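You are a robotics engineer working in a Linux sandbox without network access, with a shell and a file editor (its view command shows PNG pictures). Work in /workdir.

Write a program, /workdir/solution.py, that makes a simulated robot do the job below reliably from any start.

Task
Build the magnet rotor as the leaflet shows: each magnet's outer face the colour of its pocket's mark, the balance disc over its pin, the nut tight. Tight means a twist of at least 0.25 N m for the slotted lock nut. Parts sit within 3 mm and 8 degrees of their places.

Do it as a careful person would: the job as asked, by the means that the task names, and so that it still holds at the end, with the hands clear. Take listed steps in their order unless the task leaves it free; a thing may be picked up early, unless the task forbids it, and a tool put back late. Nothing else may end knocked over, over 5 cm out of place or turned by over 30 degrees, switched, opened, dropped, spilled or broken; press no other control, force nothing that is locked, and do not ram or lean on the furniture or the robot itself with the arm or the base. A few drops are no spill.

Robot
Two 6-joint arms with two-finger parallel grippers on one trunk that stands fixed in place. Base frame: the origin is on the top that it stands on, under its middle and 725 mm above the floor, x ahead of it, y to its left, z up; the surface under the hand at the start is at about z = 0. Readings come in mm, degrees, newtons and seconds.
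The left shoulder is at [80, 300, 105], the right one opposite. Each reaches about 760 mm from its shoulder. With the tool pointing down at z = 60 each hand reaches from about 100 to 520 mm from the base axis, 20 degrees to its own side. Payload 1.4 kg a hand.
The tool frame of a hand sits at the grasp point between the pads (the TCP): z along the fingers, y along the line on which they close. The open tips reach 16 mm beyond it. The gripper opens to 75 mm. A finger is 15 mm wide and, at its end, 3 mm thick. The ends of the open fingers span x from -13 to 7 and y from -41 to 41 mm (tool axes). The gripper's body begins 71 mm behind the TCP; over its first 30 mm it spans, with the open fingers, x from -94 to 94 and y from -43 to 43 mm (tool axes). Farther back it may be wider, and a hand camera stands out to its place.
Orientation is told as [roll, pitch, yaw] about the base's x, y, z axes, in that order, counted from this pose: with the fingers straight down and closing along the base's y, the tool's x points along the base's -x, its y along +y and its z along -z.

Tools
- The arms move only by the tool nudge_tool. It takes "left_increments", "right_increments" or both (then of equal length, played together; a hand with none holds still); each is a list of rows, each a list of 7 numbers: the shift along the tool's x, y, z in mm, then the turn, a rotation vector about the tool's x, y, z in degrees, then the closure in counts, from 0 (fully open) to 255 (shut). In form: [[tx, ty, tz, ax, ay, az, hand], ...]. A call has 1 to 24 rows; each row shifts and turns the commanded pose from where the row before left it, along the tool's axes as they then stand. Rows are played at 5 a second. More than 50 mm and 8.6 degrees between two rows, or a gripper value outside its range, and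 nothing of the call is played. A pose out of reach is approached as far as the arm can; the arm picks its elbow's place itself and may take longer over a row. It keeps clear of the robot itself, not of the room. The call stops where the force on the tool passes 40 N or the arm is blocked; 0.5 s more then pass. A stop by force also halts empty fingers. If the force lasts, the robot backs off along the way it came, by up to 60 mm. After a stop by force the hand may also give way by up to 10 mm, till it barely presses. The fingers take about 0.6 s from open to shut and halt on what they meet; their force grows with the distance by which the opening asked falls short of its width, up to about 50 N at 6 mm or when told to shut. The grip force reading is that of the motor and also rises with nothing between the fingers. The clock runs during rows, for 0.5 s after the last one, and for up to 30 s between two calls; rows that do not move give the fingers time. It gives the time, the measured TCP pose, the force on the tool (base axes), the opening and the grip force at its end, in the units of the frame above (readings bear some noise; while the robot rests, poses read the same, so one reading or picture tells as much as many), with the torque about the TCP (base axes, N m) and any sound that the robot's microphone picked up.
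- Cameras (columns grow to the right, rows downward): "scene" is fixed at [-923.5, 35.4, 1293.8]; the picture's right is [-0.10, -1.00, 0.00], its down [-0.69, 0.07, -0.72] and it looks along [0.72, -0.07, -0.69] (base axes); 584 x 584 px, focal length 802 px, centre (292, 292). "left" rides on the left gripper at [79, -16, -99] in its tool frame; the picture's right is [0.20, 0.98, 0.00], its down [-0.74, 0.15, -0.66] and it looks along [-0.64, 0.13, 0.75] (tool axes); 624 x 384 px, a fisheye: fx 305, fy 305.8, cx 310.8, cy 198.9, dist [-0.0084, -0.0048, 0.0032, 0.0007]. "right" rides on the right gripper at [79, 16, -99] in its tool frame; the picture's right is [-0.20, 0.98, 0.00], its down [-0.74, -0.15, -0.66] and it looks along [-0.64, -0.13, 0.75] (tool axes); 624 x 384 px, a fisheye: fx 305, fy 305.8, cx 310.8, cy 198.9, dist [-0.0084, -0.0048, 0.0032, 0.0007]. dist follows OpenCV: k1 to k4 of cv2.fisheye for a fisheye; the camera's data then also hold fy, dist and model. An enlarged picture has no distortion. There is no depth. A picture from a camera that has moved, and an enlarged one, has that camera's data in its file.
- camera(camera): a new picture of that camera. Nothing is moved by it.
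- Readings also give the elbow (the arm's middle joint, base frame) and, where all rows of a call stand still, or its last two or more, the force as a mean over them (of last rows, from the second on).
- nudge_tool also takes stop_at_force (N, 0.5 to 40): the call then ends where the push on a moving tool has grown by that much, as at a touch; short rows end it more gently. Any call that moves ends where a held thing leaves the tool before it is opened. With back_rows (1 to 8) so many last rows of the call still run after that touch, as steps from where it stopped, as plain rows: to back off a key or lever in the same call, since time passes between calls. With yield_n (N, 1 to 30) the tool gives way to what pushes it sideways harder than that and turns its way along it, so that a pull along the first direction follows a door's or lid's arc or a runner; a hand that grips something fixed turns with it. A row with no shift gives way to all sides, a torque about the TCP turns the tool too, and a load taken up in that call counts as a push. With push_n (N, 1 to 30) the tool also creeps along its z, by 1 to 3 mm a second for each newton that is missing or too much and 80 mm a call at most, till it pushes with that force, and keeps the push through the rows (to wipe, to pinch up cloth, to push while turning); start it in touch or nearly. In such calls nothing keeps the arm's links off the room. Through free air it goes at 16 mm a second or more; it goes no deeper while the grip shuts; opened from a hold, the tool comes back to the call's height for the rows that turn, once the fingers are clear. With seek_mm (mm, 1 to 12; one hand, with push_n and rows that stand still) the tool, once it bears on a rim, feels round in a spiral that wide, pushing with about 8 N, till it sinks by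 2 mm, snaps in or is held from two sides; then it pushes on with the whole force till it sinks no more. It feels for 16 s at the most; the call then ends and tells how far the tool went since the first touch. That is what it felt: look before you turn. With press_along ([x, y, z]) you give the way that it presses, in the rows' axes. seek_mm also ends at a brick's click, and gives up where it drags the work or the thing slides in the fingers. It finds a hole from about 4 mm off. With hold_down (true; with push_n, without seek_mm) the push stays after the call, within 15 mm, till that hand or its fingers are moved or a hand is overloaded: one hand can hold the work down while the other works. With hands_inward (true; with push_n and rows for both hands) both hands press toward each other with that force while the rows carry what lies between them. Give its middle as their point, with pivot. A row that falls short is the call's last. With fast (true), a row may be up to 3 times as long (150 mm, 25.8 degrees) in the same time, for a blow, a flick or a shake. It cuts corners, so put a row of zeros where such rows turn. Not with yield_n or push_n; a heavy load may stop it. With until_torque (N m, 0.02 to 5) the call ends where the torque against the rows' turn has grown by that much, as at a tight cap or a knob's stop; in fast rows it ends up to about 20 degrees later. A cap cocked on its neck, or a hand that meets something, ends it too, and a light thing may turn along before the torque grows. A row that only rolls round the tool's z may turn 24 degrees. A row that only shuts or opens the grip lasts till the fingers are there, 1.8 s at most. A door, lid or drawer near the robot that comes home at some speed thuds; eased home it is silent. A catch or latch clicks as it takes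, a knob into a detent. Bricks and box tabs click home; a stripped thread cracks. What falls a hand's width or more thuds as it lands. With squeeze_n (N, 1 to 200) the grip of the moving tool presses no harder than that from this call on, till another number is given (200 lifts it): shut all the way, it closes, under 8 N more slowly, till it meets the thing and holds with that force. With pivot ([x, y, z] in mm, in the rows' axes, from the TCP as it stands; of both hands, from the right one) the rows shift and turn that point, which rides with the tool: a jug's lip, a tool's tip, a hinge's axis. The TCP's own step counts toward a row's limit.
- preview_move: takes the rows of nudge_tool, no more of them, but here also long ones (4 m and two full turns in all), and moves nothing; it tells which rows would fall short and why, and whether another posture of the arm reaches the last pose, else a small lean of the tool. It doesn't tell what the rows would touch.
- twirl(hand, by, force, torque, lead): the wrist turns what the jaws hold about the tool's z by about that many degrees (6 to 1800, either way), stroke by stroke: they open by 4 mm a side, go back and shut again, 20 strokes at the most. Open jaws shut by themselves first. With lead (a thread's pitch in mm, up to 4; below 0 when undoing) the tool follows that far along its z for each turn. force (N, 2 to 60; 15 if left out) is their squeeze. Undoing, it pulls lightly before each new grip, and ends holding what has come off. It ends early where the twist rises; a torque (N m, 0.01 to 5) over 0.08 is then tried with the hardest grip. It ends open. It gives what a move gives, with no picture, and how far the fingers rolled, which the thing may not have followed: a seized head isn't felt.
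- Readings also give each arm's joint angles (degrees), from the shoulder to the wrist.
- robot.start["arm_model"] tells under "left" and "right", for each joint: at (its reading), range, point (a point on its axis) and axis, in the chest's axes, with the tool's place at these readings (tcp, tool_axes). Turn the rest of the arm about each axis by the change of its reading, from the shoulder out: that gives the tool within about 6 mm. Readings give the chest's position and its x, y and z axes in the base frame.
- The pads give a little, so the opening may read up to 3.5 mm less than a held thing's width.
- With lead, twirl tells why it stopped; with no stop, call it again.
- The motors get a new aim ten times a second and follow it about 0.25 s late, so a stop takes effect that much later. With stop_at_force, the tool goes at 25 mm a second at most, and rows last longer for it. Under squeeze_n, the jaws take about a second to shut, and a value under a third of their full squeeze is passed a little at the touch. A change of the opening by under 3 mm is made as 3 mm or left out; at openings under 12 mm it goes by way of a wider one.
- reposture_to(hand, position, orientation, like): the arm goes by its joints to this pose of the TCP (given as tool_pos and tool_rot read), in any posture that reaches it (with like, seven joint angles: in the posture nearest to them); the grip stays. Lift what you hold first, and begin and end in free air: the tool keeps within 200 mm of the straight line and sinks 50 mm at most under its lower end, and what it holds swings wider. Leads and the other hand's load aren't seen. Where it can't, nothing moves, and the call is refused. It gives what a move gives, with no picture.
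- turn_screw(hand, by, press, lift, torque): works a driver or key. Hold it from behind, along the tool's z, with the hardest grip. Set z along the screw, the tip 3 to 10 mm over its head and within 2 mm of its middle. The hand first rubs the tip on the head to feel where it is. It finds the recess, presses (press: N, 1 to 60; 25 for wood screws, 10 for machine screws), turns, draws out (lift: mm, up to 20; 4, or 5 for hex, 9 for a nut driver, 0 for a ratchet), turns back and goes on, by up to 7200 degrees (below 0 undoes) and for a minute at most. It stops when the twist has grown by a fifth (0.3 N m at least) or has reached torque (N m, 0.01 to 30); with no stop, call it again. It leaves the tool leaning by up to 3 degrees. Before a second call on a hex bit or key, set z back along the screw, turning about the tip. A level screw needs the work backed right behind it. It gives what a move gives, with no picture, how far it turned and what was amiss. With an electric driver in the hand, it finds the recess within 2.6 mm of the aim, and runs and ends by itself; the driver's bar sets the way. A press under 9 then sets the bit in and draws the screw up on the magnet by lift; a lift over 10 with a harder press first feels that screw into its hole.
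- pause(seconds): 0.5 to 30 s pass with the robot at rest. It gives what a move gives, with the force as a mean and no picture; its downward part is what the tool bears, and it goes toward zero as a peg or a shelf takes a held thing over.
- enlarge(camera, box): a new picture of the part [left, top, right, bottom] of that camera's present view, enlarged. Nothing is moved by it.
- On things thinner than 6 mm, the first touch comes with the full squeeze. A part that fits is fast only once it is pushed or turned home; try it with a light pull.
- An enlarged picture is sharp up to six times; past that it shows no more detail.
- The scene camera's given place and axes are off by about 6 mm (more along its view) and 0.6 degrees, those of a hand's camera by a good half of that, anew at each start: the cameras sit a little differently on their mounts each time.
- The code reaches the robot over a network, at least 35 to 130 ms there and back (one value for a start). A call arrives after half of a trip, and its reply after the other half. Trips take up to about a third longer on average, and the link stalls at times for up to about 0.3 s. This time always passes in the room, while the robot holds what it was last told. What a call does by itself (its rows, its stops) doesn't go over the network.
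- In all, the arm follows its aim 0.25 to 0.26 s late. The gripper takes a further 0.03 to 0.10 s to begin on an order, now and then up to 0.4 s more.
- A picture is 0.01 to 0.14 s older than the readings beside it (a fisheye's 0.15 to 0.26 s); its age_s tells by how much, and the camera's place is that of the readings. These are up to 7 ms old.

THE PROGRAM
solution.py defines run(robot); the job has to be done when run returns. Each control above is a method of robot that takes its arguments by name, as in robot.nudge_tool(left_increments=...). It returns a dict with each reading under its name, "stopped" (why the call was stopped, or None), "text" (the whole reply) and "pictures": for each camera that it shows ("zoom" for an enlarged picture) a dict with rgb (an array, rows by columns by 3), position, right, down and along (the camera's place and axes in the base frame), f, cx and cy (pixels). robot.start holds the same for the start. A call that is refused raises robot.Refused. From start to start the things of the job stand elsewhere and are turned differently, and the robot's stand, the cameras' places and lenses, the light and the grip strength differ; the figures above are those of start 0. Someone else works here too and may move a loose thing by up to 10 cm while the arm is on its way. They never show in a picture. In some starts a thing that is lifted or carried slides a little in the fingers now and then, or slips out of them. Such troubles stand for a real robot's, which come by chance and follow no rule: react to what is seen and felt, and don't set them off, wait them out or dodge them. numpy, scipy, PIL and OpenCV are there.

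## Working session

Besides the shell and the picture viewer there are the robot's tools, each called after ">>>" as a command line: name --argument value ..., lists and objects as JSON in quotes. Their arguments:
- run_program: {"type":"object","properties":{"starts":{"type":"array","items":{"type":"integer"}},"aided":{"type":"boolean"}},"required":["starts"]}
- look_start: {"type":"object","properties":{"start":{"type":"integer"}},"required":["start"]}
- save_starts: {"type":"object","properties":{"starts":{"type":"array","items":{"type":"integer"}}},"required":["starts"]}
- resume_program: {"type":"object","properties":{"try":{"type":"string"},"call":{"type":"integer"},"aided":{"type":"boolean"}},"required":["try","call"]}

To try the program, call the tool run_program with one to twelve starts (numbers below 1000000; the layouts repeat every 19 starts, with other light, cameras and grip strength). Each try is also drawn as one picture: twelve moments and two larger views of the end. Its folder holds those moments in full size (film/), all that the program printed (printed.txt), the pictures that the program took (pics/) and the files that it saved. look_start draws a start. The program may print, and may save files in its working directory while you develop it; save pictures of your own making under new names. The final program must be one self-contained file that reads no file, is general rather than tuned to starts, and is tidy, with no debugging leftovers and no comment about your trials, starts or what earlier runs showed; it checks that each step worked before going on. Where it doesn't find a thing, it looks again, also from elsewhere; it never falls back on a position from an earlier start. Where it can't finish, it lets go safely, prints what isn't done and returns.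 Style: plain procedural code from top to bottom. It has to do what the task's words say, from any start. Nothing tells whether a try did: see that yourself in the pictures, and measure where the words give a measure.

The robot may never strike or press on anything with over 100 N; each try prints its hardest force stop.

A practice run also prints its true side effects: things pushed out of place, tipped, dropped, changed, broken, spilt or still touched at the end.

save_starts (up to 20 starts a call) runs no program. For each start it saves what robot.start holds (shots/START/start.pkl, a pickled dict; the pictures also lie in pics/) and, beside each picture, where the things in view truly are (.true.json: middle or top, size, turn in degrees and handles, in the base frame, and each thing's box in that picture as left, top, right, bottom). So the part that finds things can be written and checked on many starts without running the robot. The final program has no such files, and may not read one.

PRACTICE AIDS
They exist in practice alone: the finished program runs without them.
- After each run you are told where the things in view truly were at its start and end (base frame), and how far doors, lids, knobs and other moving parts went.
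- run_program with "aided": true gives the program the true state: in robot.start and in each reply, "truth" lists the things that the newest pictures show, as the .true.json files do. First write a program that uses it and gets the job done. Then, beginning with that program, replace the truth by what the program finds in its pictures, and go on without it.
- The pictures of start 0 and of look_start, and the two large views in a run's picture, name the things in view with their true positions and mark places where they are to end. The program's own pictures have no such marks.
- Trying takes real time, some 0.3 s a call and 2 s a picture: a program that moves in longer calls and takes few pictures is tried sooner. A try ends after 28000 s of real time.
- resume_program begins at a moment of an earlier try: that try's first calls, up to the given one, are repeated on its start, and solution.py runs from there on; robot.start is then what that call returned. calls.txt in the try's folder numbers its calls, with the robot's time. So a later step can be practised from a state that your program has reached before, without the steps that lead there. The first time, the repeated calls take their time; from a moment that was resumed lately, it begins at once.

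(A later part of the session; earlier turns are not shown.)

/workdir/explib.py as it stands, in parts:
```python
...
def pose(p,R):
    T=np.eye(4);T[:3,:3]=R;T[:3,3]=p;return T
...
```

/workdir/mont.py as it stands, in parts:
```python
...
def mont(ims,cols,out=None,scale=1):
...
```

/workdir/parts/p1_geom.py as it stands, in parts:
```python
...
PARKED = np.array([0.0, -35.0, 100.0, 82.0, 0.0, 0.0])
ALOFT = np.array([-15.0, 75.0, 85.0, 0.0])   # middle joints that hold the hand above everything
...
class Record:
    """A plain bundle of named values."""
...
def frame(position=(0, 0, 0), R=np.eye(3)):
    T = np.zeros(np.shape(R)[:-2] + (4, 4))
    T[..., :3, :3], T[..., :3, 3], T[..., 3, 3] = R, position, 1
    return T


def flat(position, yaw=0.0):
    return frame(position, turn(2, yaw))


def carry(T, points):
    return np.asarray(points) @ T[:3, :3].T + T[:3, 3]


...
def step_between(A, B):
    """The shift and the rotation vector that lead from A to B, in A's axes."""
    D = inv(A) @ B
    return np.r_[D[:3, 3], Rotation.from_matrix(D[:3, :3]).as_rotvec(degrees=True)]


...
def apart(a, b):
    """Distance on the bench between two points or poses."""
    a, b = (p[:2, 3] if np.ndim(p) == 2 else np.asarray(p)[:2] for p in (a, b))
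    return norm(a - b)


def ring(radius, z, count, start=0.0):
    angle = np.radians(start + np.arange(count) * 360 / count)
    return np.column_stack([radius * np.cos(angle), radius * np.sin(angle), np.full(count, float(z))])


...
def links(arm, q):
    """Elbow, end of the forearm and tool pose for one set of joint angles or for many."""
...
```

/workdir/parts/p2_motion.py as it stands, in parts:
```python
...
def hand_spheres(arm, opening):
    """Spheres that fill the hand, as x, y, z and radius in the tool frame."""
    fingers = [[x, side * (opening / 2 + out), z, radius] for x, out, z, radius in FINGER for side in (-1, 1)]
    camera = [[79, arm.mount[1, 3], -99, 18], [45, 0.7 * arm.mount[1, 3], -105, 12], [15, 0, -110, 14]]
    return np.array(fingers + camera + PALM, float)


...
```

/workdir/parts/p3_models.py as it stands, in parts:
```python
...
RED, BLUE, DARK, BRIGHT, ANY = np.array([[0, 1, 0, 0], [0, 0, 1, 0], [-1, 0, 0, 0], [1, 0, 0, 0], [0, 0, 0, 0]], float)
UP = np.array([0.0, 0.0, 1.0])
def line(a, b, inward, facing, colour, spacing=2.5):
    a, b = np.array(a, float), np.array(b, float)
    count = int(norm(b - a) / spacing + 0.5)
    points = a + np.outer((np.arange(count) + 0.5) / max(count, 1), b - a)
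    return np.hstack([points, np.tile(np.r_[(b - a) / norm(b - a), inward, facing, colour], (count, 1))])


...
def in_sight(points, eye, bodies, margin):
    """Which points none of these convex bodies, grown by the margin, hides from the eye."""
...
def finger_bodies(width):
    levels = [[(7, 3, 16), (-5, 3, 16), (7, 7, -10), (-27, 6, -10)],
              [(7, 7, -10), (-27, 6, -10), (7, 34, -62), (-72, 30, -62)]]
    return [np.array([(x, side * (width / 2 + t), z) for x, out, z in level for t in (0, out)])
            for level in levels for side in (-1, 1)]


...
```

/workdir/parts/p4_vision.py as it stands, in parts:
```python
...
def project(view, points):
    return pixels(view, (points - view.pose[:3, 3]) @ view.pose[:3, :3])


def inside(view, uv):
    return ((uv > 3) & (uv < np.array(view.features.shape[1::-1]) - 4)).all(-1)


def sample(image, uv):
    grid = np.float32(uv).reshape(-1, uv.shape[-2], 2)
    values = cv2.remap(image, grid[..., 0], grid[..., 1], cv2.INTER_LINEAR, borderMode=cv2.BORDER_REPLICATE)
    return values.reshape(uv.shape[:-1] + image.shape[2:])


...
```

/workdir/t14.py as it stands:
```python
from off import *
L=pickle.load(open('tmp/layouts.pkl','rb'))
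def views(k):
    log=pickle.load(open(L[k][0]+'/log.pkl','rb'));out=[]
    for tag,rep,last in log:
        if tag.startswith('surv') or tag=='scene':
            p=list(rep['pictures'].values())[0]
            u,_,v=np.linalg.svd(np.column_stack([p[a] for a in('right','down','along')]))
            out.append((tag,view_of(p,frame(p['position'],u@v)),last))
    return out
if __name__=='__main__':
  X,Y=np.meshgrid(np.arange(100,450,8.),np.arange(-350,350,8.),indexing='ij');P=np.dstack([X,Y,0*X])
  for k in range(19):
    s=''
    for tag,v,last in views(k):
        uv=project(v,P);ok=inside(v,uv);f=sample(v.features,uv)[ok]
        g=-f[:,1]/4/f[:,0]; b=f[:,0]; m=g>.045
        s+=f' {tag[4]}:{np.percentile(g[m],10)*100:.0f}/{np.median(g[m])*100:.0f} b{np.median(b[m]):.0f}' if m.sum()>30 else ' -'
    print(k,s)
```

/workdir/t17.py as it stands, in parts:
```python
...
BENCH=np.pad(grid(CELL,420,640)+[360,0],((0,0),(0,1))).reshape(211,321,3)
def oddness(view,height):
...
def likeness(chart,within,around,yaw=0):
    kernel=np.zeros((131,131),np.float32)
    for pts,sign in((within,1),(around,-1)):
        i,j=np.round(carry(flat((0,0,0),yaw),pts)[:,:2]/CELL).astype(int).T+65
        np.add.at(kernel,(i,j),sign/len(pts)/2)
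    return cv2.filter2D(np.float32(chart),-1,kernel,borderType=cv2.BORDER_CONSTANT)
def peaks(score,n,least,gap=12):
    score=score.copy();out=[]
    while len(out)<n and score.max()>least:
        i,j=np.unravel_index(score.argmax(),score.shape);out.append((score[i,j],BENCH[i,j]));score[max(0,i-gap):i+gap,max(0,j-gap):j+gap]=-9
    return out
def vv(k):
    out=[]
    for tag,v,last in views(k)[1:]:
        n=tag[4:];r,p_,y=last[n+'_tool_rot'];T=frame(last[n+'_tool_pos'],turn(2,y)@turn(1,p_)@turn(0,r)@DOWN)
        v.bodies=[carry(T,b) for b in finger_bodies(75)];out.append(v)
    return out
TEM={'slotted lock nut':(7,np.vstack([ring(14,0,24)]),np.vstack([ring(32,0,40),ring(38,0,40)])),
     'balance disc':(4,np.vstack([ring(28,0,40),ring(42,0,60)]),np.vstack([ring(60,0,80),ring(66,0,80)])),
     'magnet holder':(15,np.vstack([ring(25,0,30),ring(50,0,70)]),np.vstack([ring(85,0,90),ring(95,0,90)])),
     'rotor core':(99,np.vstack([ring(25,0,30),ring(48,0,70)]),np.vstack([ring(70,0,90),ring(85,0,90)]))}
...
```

```bash
cd /workdir && cat > t18.py <<'E'
from t17 import *
def gaudy(v,h,off):
    c=(abs(off[...,0])>.3)&(off[...,1]<-.08)
    return c
TEM2={'magnet holder':(25,np.vstack([ring(40,0,60)]),np.vstack([ring(85,0,90)])),
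     'rotor core':(95,np.vstack([ring(53,0,70)]),np.vstack([ring(20,0,60),ring(85,0,90)]))}
for k in range(19):
    V=vv(k);print('layout',k)
    for name,(h,a,b) in TEM2.items():
        tr=[t['centre'] for t in L[k][1] if t['name']==name];s=''
        for v in V:
            o,off=oddness(v,h)
            c=cv2.dilate(np.uint8(gaudy(v,h,off)&(o!=0)),cv2.getStructuringElement(cv2.MORPH_ELLIPSE,(7,7)))*2.-1
            c=cv2.GaussianBlur(c,(0,0),1)
            P=peaks((likeness(o,*TEM[name][1:])+likeness(c,a,b))/2,3,.5,20)
            s+=' | '+' '.join((f'*{min(apart(p,t) for t in tr):.0f}:' if min(apart(p,t) for t in tr)<60 else '')+f'{sc*100:.0f}' for sc,p in P)
        print('  ',name[-6:],s)
E
python t18.py 2>&1 | cut -c1-200
```

```text
layout 0
   holder  | *22:76 51 |  | *14:51 |  | 53 | *18:84 | *24:65 | *5:50
   r core  |  |  |  |  | *3:63 |  |  | 
layout 1
   holder  | *46:67 51 | 61 *41:51 |  |  | *23:75 | *16:69 | *39:76 | *28:66 *28:53
   r core  | *6:51 | 54 |  |  | *23:51 |  |  | 
layout 2
   holder  | *20:58 | *12:55 |  |  | 52 | *40:58 |  | 
   r core  |  |  |  |  | *26:54 |  |  | 
layout 3
   holder  | *22:78 | *26:60 | *8:89 55 |  | *33:80 56 52 | *17:67 | *26:78 | 
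   r core  |  |  |  |  |  |  | *15:59 | 
layout 4
   holder  | *29:60 | *16:55 |  |  | *34:66 | *20:52 | *9:68 | *15:58
   r core  |  |  |  |  | *18:59 |  |  | 
layout 5
   holder  | 65 51 | *28:53 *42:50 |  |  | *3:73 | *14:54 | *11:63 *1:57 | *5:60 *9:50
   r core  |  |  |  |  | *9:53 |  |  | *7:55
layout 6
   holder  |  | 52 |  |  | *5:56 53 | *23:80 |  | *18:66
   r core  |  |  |  |  | *8:63 |  |  | *10:59
layout 7
   holder  |  | *14:56 |  |  |  | *35:77 | *21:63 56 | *11:61
   r core  |  |  |  |  | *11:60 |  |  | *13:62
layout 8
   holder  | 52 | *18:66 |  |  |  | *11:74 |  | *10:65
   r core  | *31:52 | *12:53 |  |  | *8:60 |  |  | 
layout 9
   holder  | *57:82 58 | 56 |  |  | *11:53 *36:51 | *25:67 | *45:59 | 
   r core  | *45:52 | *51:52 |  |  |  |  |  | 
layout 10
   holder  | *50:64 50 |  |  |  | 55 | *5:51 | *17:61 | *10:50
   r core  |  | *30:50 |  |  | *14:52 |  |  | 
layout 11
   holder  | 64 55 | *53:73 *16:54 |  |  |  | *16:66 |  | *6:66
   r core  |  |  |  |  | *6:63 |  |  | 
layout 12
   holder  | 55 |  |  |  | *6:58 |  |  | *3:64
   r core  |  |  |  |  |  |  |  | 
layout 13
   holder  | *8:62 | *8:65 |  | *3:72 | 55 *50:53 | 67 *31:53 | 51 | 60
   r core  |  |  |  |  |  | *37:53 |  | 
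layout 14
   holder  | 53 | *20:64 | 51 | *18:79 | *25:61 51 | *56:74 *22:68 |  | 59
   r core  | *3:52 |  |  |  |  | *19:53 |  | 
layout 15
   holder  |  | *20:61 |  |  | *37:63 57 | *35:83 | 50 | *21:60
   r core  |  |  |  |  |  |  |  | 
layout 16
   holder  | 51 |  |  |  | *5:63 |  | *26:57 *32:57 | *28:63
   r core  |  |  |  |  | *22:52 |  |  | 
layout 17
   holder  | 50 | *8:58 | *14:79 *26:52 | *21:74 | 58 52 | 71 *46:65 | 61 | 61
   r core  |  |  |  |  | 53 |  |  | 
layout 18
   holder  | *39:73 *43:58 | *31:59 | *22:87 *35:51 |  | *52:73 |  | *40:72 52 | 
   r core  |  |  | *26:51 |  |  |  |  | 
```

```bash
cd /workdir && cat > t19.py <<'E'
from t17 import *
ims=[]
for k,i in ((12,4),(12,7),(15,4),(15,7),(17,0),(17,2),(13,0),(9,7)):
    v=vv(k)[i];o,off=oddness(v,95)
    c=(abs(off[...,0])>.3)&(off[...,1]<-.08)
    c2=(abs(off[...,0])>.17)&(off[...,1]<-.2)
    im=sample(v.rgb,project(v,BENCH+95*UP))[...,::-1]
    t=[t['centre'] for t in L[k][1] if t['name']=='rotor core'][0];i,j=int((t[0]+60)/4),int((t[1]+640)/4)
    sl=np.s_[i-40:i+40,j-40:j+40]
    ims+=[im[sl],np.uint8(np.dstack([c,c2,c2])[sl]*255)]
mont(ims,4,'tmp/a.jpg',3)
E
python t19.py
```

```text
(no output)
```

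View /workdir/tmp/a.jpg

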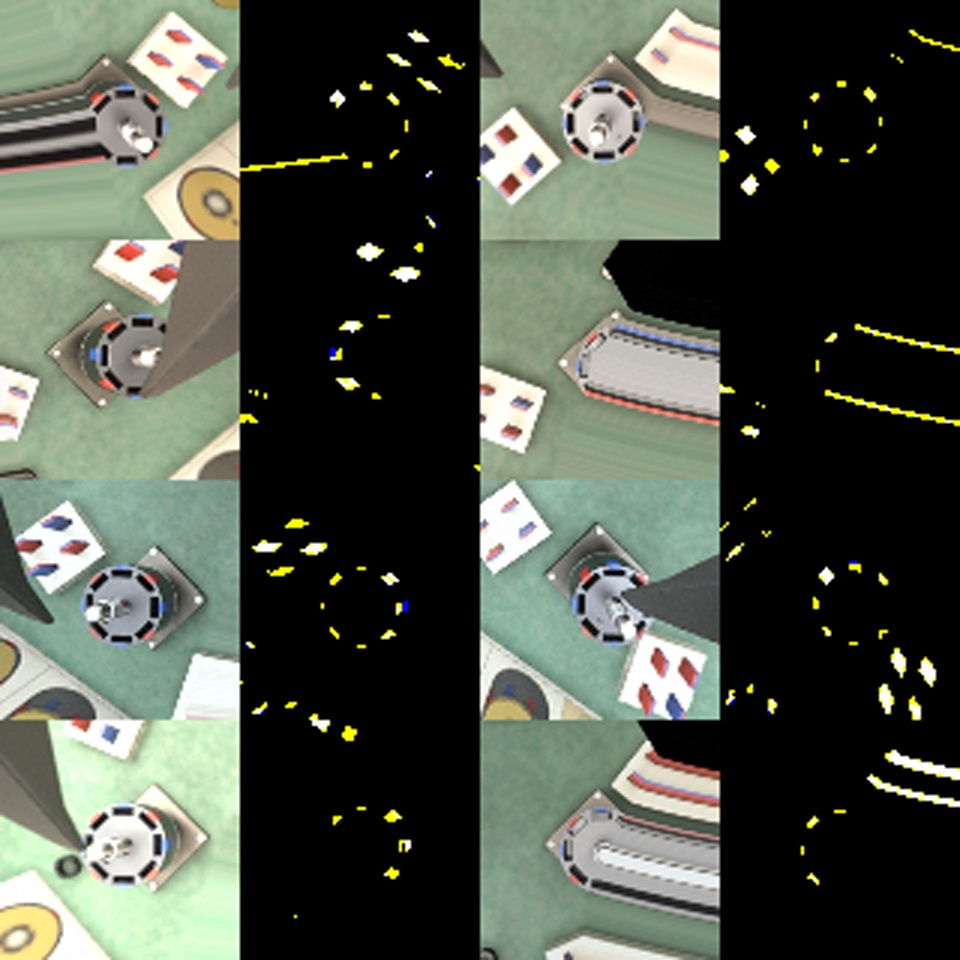

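```bash
cd /workdir && cat > t20.py <<'E'
from t17 import *
arm=Record(foot=np.array([60,-300,0.]),errors=np.zeros(9))
R=np.array([[-.2029,.9792,0],[-.7387,-.1531,-.6564],[-.6427,-.1332,.7544]]).T
arm.mount=frame((79,16.3,-99),R)
lens=vv(0)[4]
P=BENCH[::3,::3]
reach=(np.minimum(norm(P[...,:2]-[60,-300],axis=-1),norm(P[...,:2]-[60,300],axis=-1))<700)&(P[...,0]>20)&(abs(P[...,1])<560)
cov={}
for mid in ((-15,75,85),(-25,85,87),(-35,100,87),(-25,75,87)):
 for a1 in range(-30,91,15):
  for a5 in (-30,0,30):
   for a6 in (-110,-90,-60,-30,0,30,60,90,110):
    q=np.array([a1,*mid,a5,a6],float);T=links(arm,q)[2]
    v=Record(**{**vars(lens),'pose':T@arm.mount});eye=v.pose[:3,3];B=[carry(T,b) for b in finger_bodies(75)]
    ok=np.ones(P.shape[:2],bool)
    for h in (0,100):
        m=inside(v,project(v,P+h*UP))&in_sight(P+h*UP,eye,B,3)
        m=cv2.erode(np.uint8(m),cv2.getStructuringElement(cv2.MORPH_ELLIPSE,(13,13)))>0
        ok&=m|((h>0)&~((P[...,0]>220)&(P[...,0]<450)&(abs(P[...,1])<300)))
    ok&=norm(P[...,:2]-eye[:2],axis=-1)<eye[2]*1.1
    S=hand_spheres(arm,75);W=carry(T,S[:,:3])
    cov[tuple(q)]=(ok,(W[:,2]-S[:,3]).min(),norm(T[:2,3]-arm.foot[:2]),eye)
j0=int(np.argmin(abs(P[0,:,1])))
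def mirror(m):
    return np.array([np.interp(-P[0,:,1],P[0,:,1],r*1.) for r in m])>.5
cnt=np.zeros(P.shape[:2]);ims=[]
for n in range(10):
    q=max((q for q in cov if cov[q][1]>295),key=lambda q:((cov[q][0]&reach)*.3**cnt).sum())
    cnt+=cov[q][0];cnt+=mirror(cov[q][0])
    print(np.array(q),cov[q][1:],(cnt[reach]>0).mean(),(cnt[reach]>1).mean())
    ims.append(cv2.applyColorMap(np.uint8(np.minimum(cnt,4)*60*reach)[::-1,::-1],cv2.COLORMAP_VIRIDIS))
mont(ims,5,'tmp/a.jpg',2)
print(links(arm,PARKED)[2][:3,3],links(arm,np.r_[0,ALOFT,0])[2][:3,3])
E
python t20.py
```

```text
[   0.  -25.   75.   87.   30. -110.] (np.float64(358.94391279657964), np.float64(235.4062534965318), array([ 212.22, -171.08,  530.33])) 0.4965197215777262 0.15027663751561662
[ 15. -25.  75.  87. -30. 110.] (np.float64(358.94391279657964), np.float64(235.4062534965318), array([ 217.58, -401.24,  513.51])) 0.7924326253792611 0.27164019275388185
[ 90. -25.  75.  87. -30. 110.] (np.float64(358.94391279657964), np.float64(235.40625349653175), array([ 198.58, -173.99,  513.51])) 0.9220060681777619 0.4522577190790648
[  0. -25.  75.  87. -30. 110.] (np.float64(358.94391279657964), np.float64(235.4062534965318), array([ 186.01, -438.58,  513.51])) 0.9493128681063716 0.7181866857040871
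[  15.  -25.   75.   87.  -30. -110.] (np.float64(342.1144065511379), np.float64(236.13153924528308), array([ 263.55, -181.67,  449.87])) 0.9785829020167768 0.8495448866678565
[ -15.  -25.   75.   87.   30. -110.] (np.float64(358.94391279657964), np.float64(235.4062534965318), array([ 240.4 , -214.87,  530.33])) 0.9834017490630019 0.9023737283598072
[  0. -25.  85.  87. -30. 110.] (np.float64(318.53589955953333), np.float64(241.96900602146363), array([ 212.09, -438.58,  473.16])) 0.9982152418347314 0.9353917544172765
[ 60. -25.  75.  87.  30. -90.] (np.float64(359.70886035891743), np.float64(226.43068368528307), array([  -2.52, -127.95,  507.06])) 1.0 0.9614492236301981
[-30. -15.  75.  85.  30. -60.] (np.float64(319.33398988068325), np.float64(257.61926848440703), array([ 246.01, -253.87,  445.89])) 1.0 0.9826878457968945
[ -15.  -25.   85.   87.   30. -110.] (np.float64(318.53589955953333), np.float64(241.96900602146357), array([ 268.03, -222.27,  485.17])) 1.0 0.9869712653935392
[ 219.24 -300.    253.68] [ 295.64 -300.    312.39]
```

View /workdir/tmp/a.jpg

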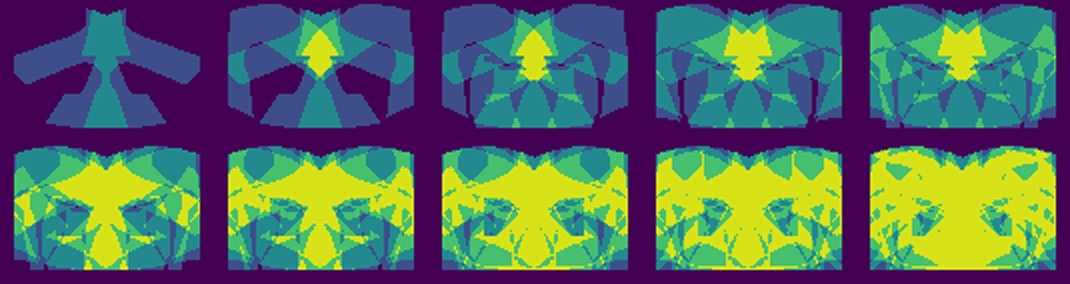

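```bash
cd /workdir && cat > t21.py <<'E'
from t17 import *
def seg(a,b): return line(a,b,UP,UP,ANY,4)[:,:3]
W=np.vstack([seg((-200,y,0),(200,y,0)) for y in(-84,-70)]+[seg((s*200,y,0),(s*170,y,0)) for s in(-1,1) for y in range(-88,-60,2)])
A=np.vstack([seg((-200,y,0),(200,y,0)) for y in(-108,-122)]+[seg((s*225,y,0),(s*255,y,0)) for s in(-1,1) for y in range(-104,-76,2)])
for k in range(19):
    V=vv(k);O=np.array([oddness(v,0)[0] for v in V])
    tr=[t for t in L[k][1] if t['name']=='leaflet']
    s=''
    for chart in (O.sum(0)/np.maximum(1,(O!=0).sum(0)),O.sum(0)/(1+(O!=0).sum(0)),np.clip((O+O.clip(max=0)).sum(0)/2,-1,1)):
        S=np.array([likeness(chart,W,A,y) for y in range(0,360,4)])
        y,i,j=np.unravel_index(S.argmax(),S.shape)
        d=step_between(flat(tr[0]['centre'][:2]+[0],tr[0]['yaw']),flat(BENCH[i,j],4*y))[[0,1,5]] if tr else (BENCH[i,j],4*y)
        S2=S.copy();S2[[(y+d_)%90 for d_ in range(-5,6)],max(0,i-20):i+20,max(0,j-20):j+20]=0
        s+=f' | {S.max():.2f} ({S2.max():.2f}) {d}'
    print(k,s)
E
python t21.py; sed -i 's/c=(abs(off\[...,0\])>.3)&(off\[...,1\]<-.08)/c=(abs(off[...,0])>.17)\&(off[...,1]<-.2)/' t18.py; python t18.py | cut -c1-170 | grep -v layout
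```

```text
   holder  | *22:78 *20:51 | *15:59 | *10:74 |  |  | *18:87 | *24:72 | *5:62
   r core  | *16:58 | *27:62 |  |  | *3:74 |  | *16:54 | 
   holder  | *47:77 | *49:75 66 |  |  | *23:77 | *22:78 | *42:83 *22:71 | *28:84 *28:55 52
   r core  | *14:60 | 60 55 |  |  | *22:69 |  | *18:56 | *21:64
   holder  | *20:62 | *5:65 *16:62 | *21:66 |  |  | *46:67 | *45:61 | 
   r core  | *19:55 | *16:61 |  |  | *17:71 |  | *28:61 | 
   holder  | *22:84 *58:61 | *26:77 | *6:91 50 |  | *33:81 | *21:78 | *30:79 | 
   r core  |  | *2:51 | *13:63 |  | *21:51 |  | *16:78 | 
   holder  | *34:73 | *17:75 |  |  | *39:69 | *20:61 | *11:77 *10:58 | *15:73 52
   r core  | *34:55 | *12:65 |  |  | *15:82 |  |  | *10:64
   holder  | 65 | *32:72 *45:61 |  |  | *6:84 | *11:64 | *5:78 *5:73 | *5:78 *9:61
   r core  | 55 | *32:57 |  |  | *9:66 |  |  | *7:74
   holder  |  | *49:72 56 |  |  | *9:58 | *19:86 | 57 | *14:83 50
   r core  | *35:53 | 52 |  |  | *8:85 |  | *25:52 | *10:77
   holder  |  | *16:64 *16:61 |  |  |  | *35:79 | *21:73 *26:57 52 | *11:79
   r core  |  | *11:51 |  |  | *13:71 |  | *24:54 | *10:86
   holder  | *27:57 | *18:67 *9:65 | *20:57 |  |  | *15:82 |  | *6:81
   r core  | *19:66 | *12:66 |  |  | *8:80 |  | *14:66 | 
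   holder  | *57:86 61 | *36:64 62 | 53 |  | *38:70 *20:59 | *29:76 | *45:77 *27:62 | 51
   r core  | *45:67 | *47:63 |  |  | *20:61 |  | *25:59 50 | 
   holder  | 73 52 | 63 *29:61 | *11:59 |  |  | *4:58 | *16:78 *14:51 | *10:64 55
   r core  | *37:54 51 | *30:69 |  |  | *4:72 |  | *9:50 | *14:59
   holder  | 64 | *45:74 *18:73 |  |  |  | *8:75 |  | *4:80 53
   r core  |  | *17:62 50 |  |  | *1:80 |  | *1:63 | *12:56
   holder  | *39:61 59 | 58 *45:56 |  |  | *0:63 |  | *6:65 | *3:81
   r core  |  | 52 51 |  |  | *6:57 |  |  | *7:75
   holder  | *8:80 | *8:79 |  | *5:81 | *54:51 | 66 *31:65 |  | 59
   r core  | *10:63 |  | *3:56 |  | *21:66 | *37:62 |  | 
   holder  |  | *16:83 |  | *18:84 | *25:64 | *22:82 74 | *12:59 | 58
   r core  | *3:72 |  | *12:67 |  | *12:61 | *21:68 |  | 
   holder  |  | *28:66 *8:58 |  |  | *37:65 51 | *35:86 | *26:51 | *17:73
   r core  |  | 53 |  |  |  |  | *26:75 | 
   holder  | 70 | *32:58 |  |  | *10:73 |  | *32:73 *25:72 | *28:78
   r core  |  | *29:55 |  |  | *23:81 |  |  | *10:59
   holder  |  | *8:78 | *14:79 *26:70 | *21:85 56 | 58 | *53:80 71 | 59 | 61
   r core  | *8:69 |  | *14:54 | *21:66 | 60 53 | 65 |  | 
   holder  | *34:83 *43:76 | *30:76 | *22:91 *36:74 |  | *48:73 | *33:65 | *34:70 52 | 
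   r core  |  |  | *20:76 |  |  |  | *27:71 | Traceback (most recent call last):
  File "/workdir/t21.py", line 10, in <module>
    S=np.array([likeness(chart,W,A,y) for y in range(0,360,4)])
                ~~~~~~~~^^^^^^^^^^^^^
  File "/workdir/t17.py", line 20, in likeness
    np.add.at(kernel,(i,j),sign/len(pts)/2)
    ~~~~~~~~~^^^^^^^^^^^^^^^^^^^^^^^^^^^^^^
IndexError: index 131 is out of bounds for axis 0 with size 131
```

```bash
cd /workdir && sed -i 's/np.zeros((131,131)/np.zeros((151,151)/; s/T+65/T+75/' t17.py && python t21.py
```

```text
0  | 0.86 (0.67) [-0.03 15.   -3.  ] | 0.69 (0.52) [-0.03 15.   -3.  ] | 0.97 (0.76) [-5.64 15.79  1.  ]
1  | 0.77 (0.67) [26.32 13.43 -1.  ] | 0.61 (0.52) [26.32 13.43 -1.  ] | 0.99 (0.71) [36.98 20.24 -1.  ]
2  | 0.60 (0.59) [-120.83 -622.74  155.  ] | 0.47 (0.46) [-12.65  25.69   3.  ] | 0.89 (0.72) [-19.46  36.35   3.  ]
3  | 0.66 (0.64) [-8.06 -0.16  2.  ] | 0.52 (0.49) [-8.06 -0.16  2.  ] | 0.82 (0.77) [-16.02   0.68  -2.  ]
4  | 0.91 (0.70) [  5.21 -11.95   0.  ] | 0.73 (0.52) [  5.21 -11.95   0.  ] | 1.00 (0.73) [ 4.13 -6.4   0.  ]
5  | 0.89 (0.66) [ 4.09 -8.56 -0.  ] | 0.71 (0.51) [ 4.09 -8.56 -0.  ] | 1.00 (0.73) [ 4.29  2.75 -0.  ]
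6  | 0.62 (0.58) [18.53  8.52 -0.  ] | 0.49 (0.43) [18.53  8.52 -0.  ] | 0.94 (0.69) [21.77 10.87 -0.  ]
7  | 0.81 (0.72) [1.38 5.21 1.  ] | 0.64 (0.55) [1.38 5.21 1.  ] | 0.97 (0.85) [0.89 9.18 1.  ]
8  | 0.91 (0.71) [-3.44 11.58  1.  ] | 0.74 (0.55) [-3.44 11.58  1.  ] | 1.00 (0.75) [-0.42 14.21  1.  ]
9  | 0.69 (0.65) [-706.97 -216.73  146.  ] | 0.52 (0.52) [-159.63 -294.87  -10.  ] | 0.94 (0.82) [-7.09 41.6   2.  ]
10  | 0.78 (0.75) [-440.41 -331.34  129.  ] | 0.60 (0.60) [4.04 3.12 1.  ] | 0.99 (0.83) [1.02 5.74 1.  ]
11  | 0.83 (0.65) [ 8.25 -4.57 -3.  ] | 0.66 (0.50) [ 8.25 -4.57 -3.  ] | 0.96 (0.72) [ 2.81 -3.01  1.  ]
12  | 0.71 (0.64) [-2.51 20.36  2.  ] | 0.58 (0.50) [-2.51 20.36  2.  ] | 0.98 (0.86) [ 4.54 30.07  2.  ]
13  | 0.87 (0.67) (array([624.,  20.,   0.]), np.int64(224)) | 0.69 (0.51) (array([624.,  20.,   0.]), np.int64(224)) | 0.98 (0.78) (array([636.,  36.,   0.]), np.int64(220))
14  | 0.82 (0.66) [-8.07 -1.71  4.  ] | 0.64 (0.50) [-8.07 -1.71  4.  ] | 0.97 (0.73) [-11.57   5.48   4.  ]
15  | 0.72 (0.60) [-5.6   1.61 -1.  ] | 0.58 (0.48) [-5.6   1.61 -1.  ] | 0.94 (0.68) [-2.48  9.99 -1.  ]
16  | 0.74 (0.67) [-20.55  18.86   2.  ] | 0.59 (0.54) [-20.55  18.86   2.  ] | 0.99 (0.77) [-13.27  24.04   2.  ]
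17  | 0.81 (0.59) [-46.85  -3.86  -4.  ] | 0.64 (0.45) [-46.85  -3.86  -4.  ] | 0.97 (0.71) [-45.77   1.69  -4.  ]
18  | 0.71 (0.60) [ 0.71  8.22 -3.  ] | 0.56 (0.46) [ 0.71  8.22 -3.  ] | 0.91 (0.71) [13.36  8.09  1.  ]
```

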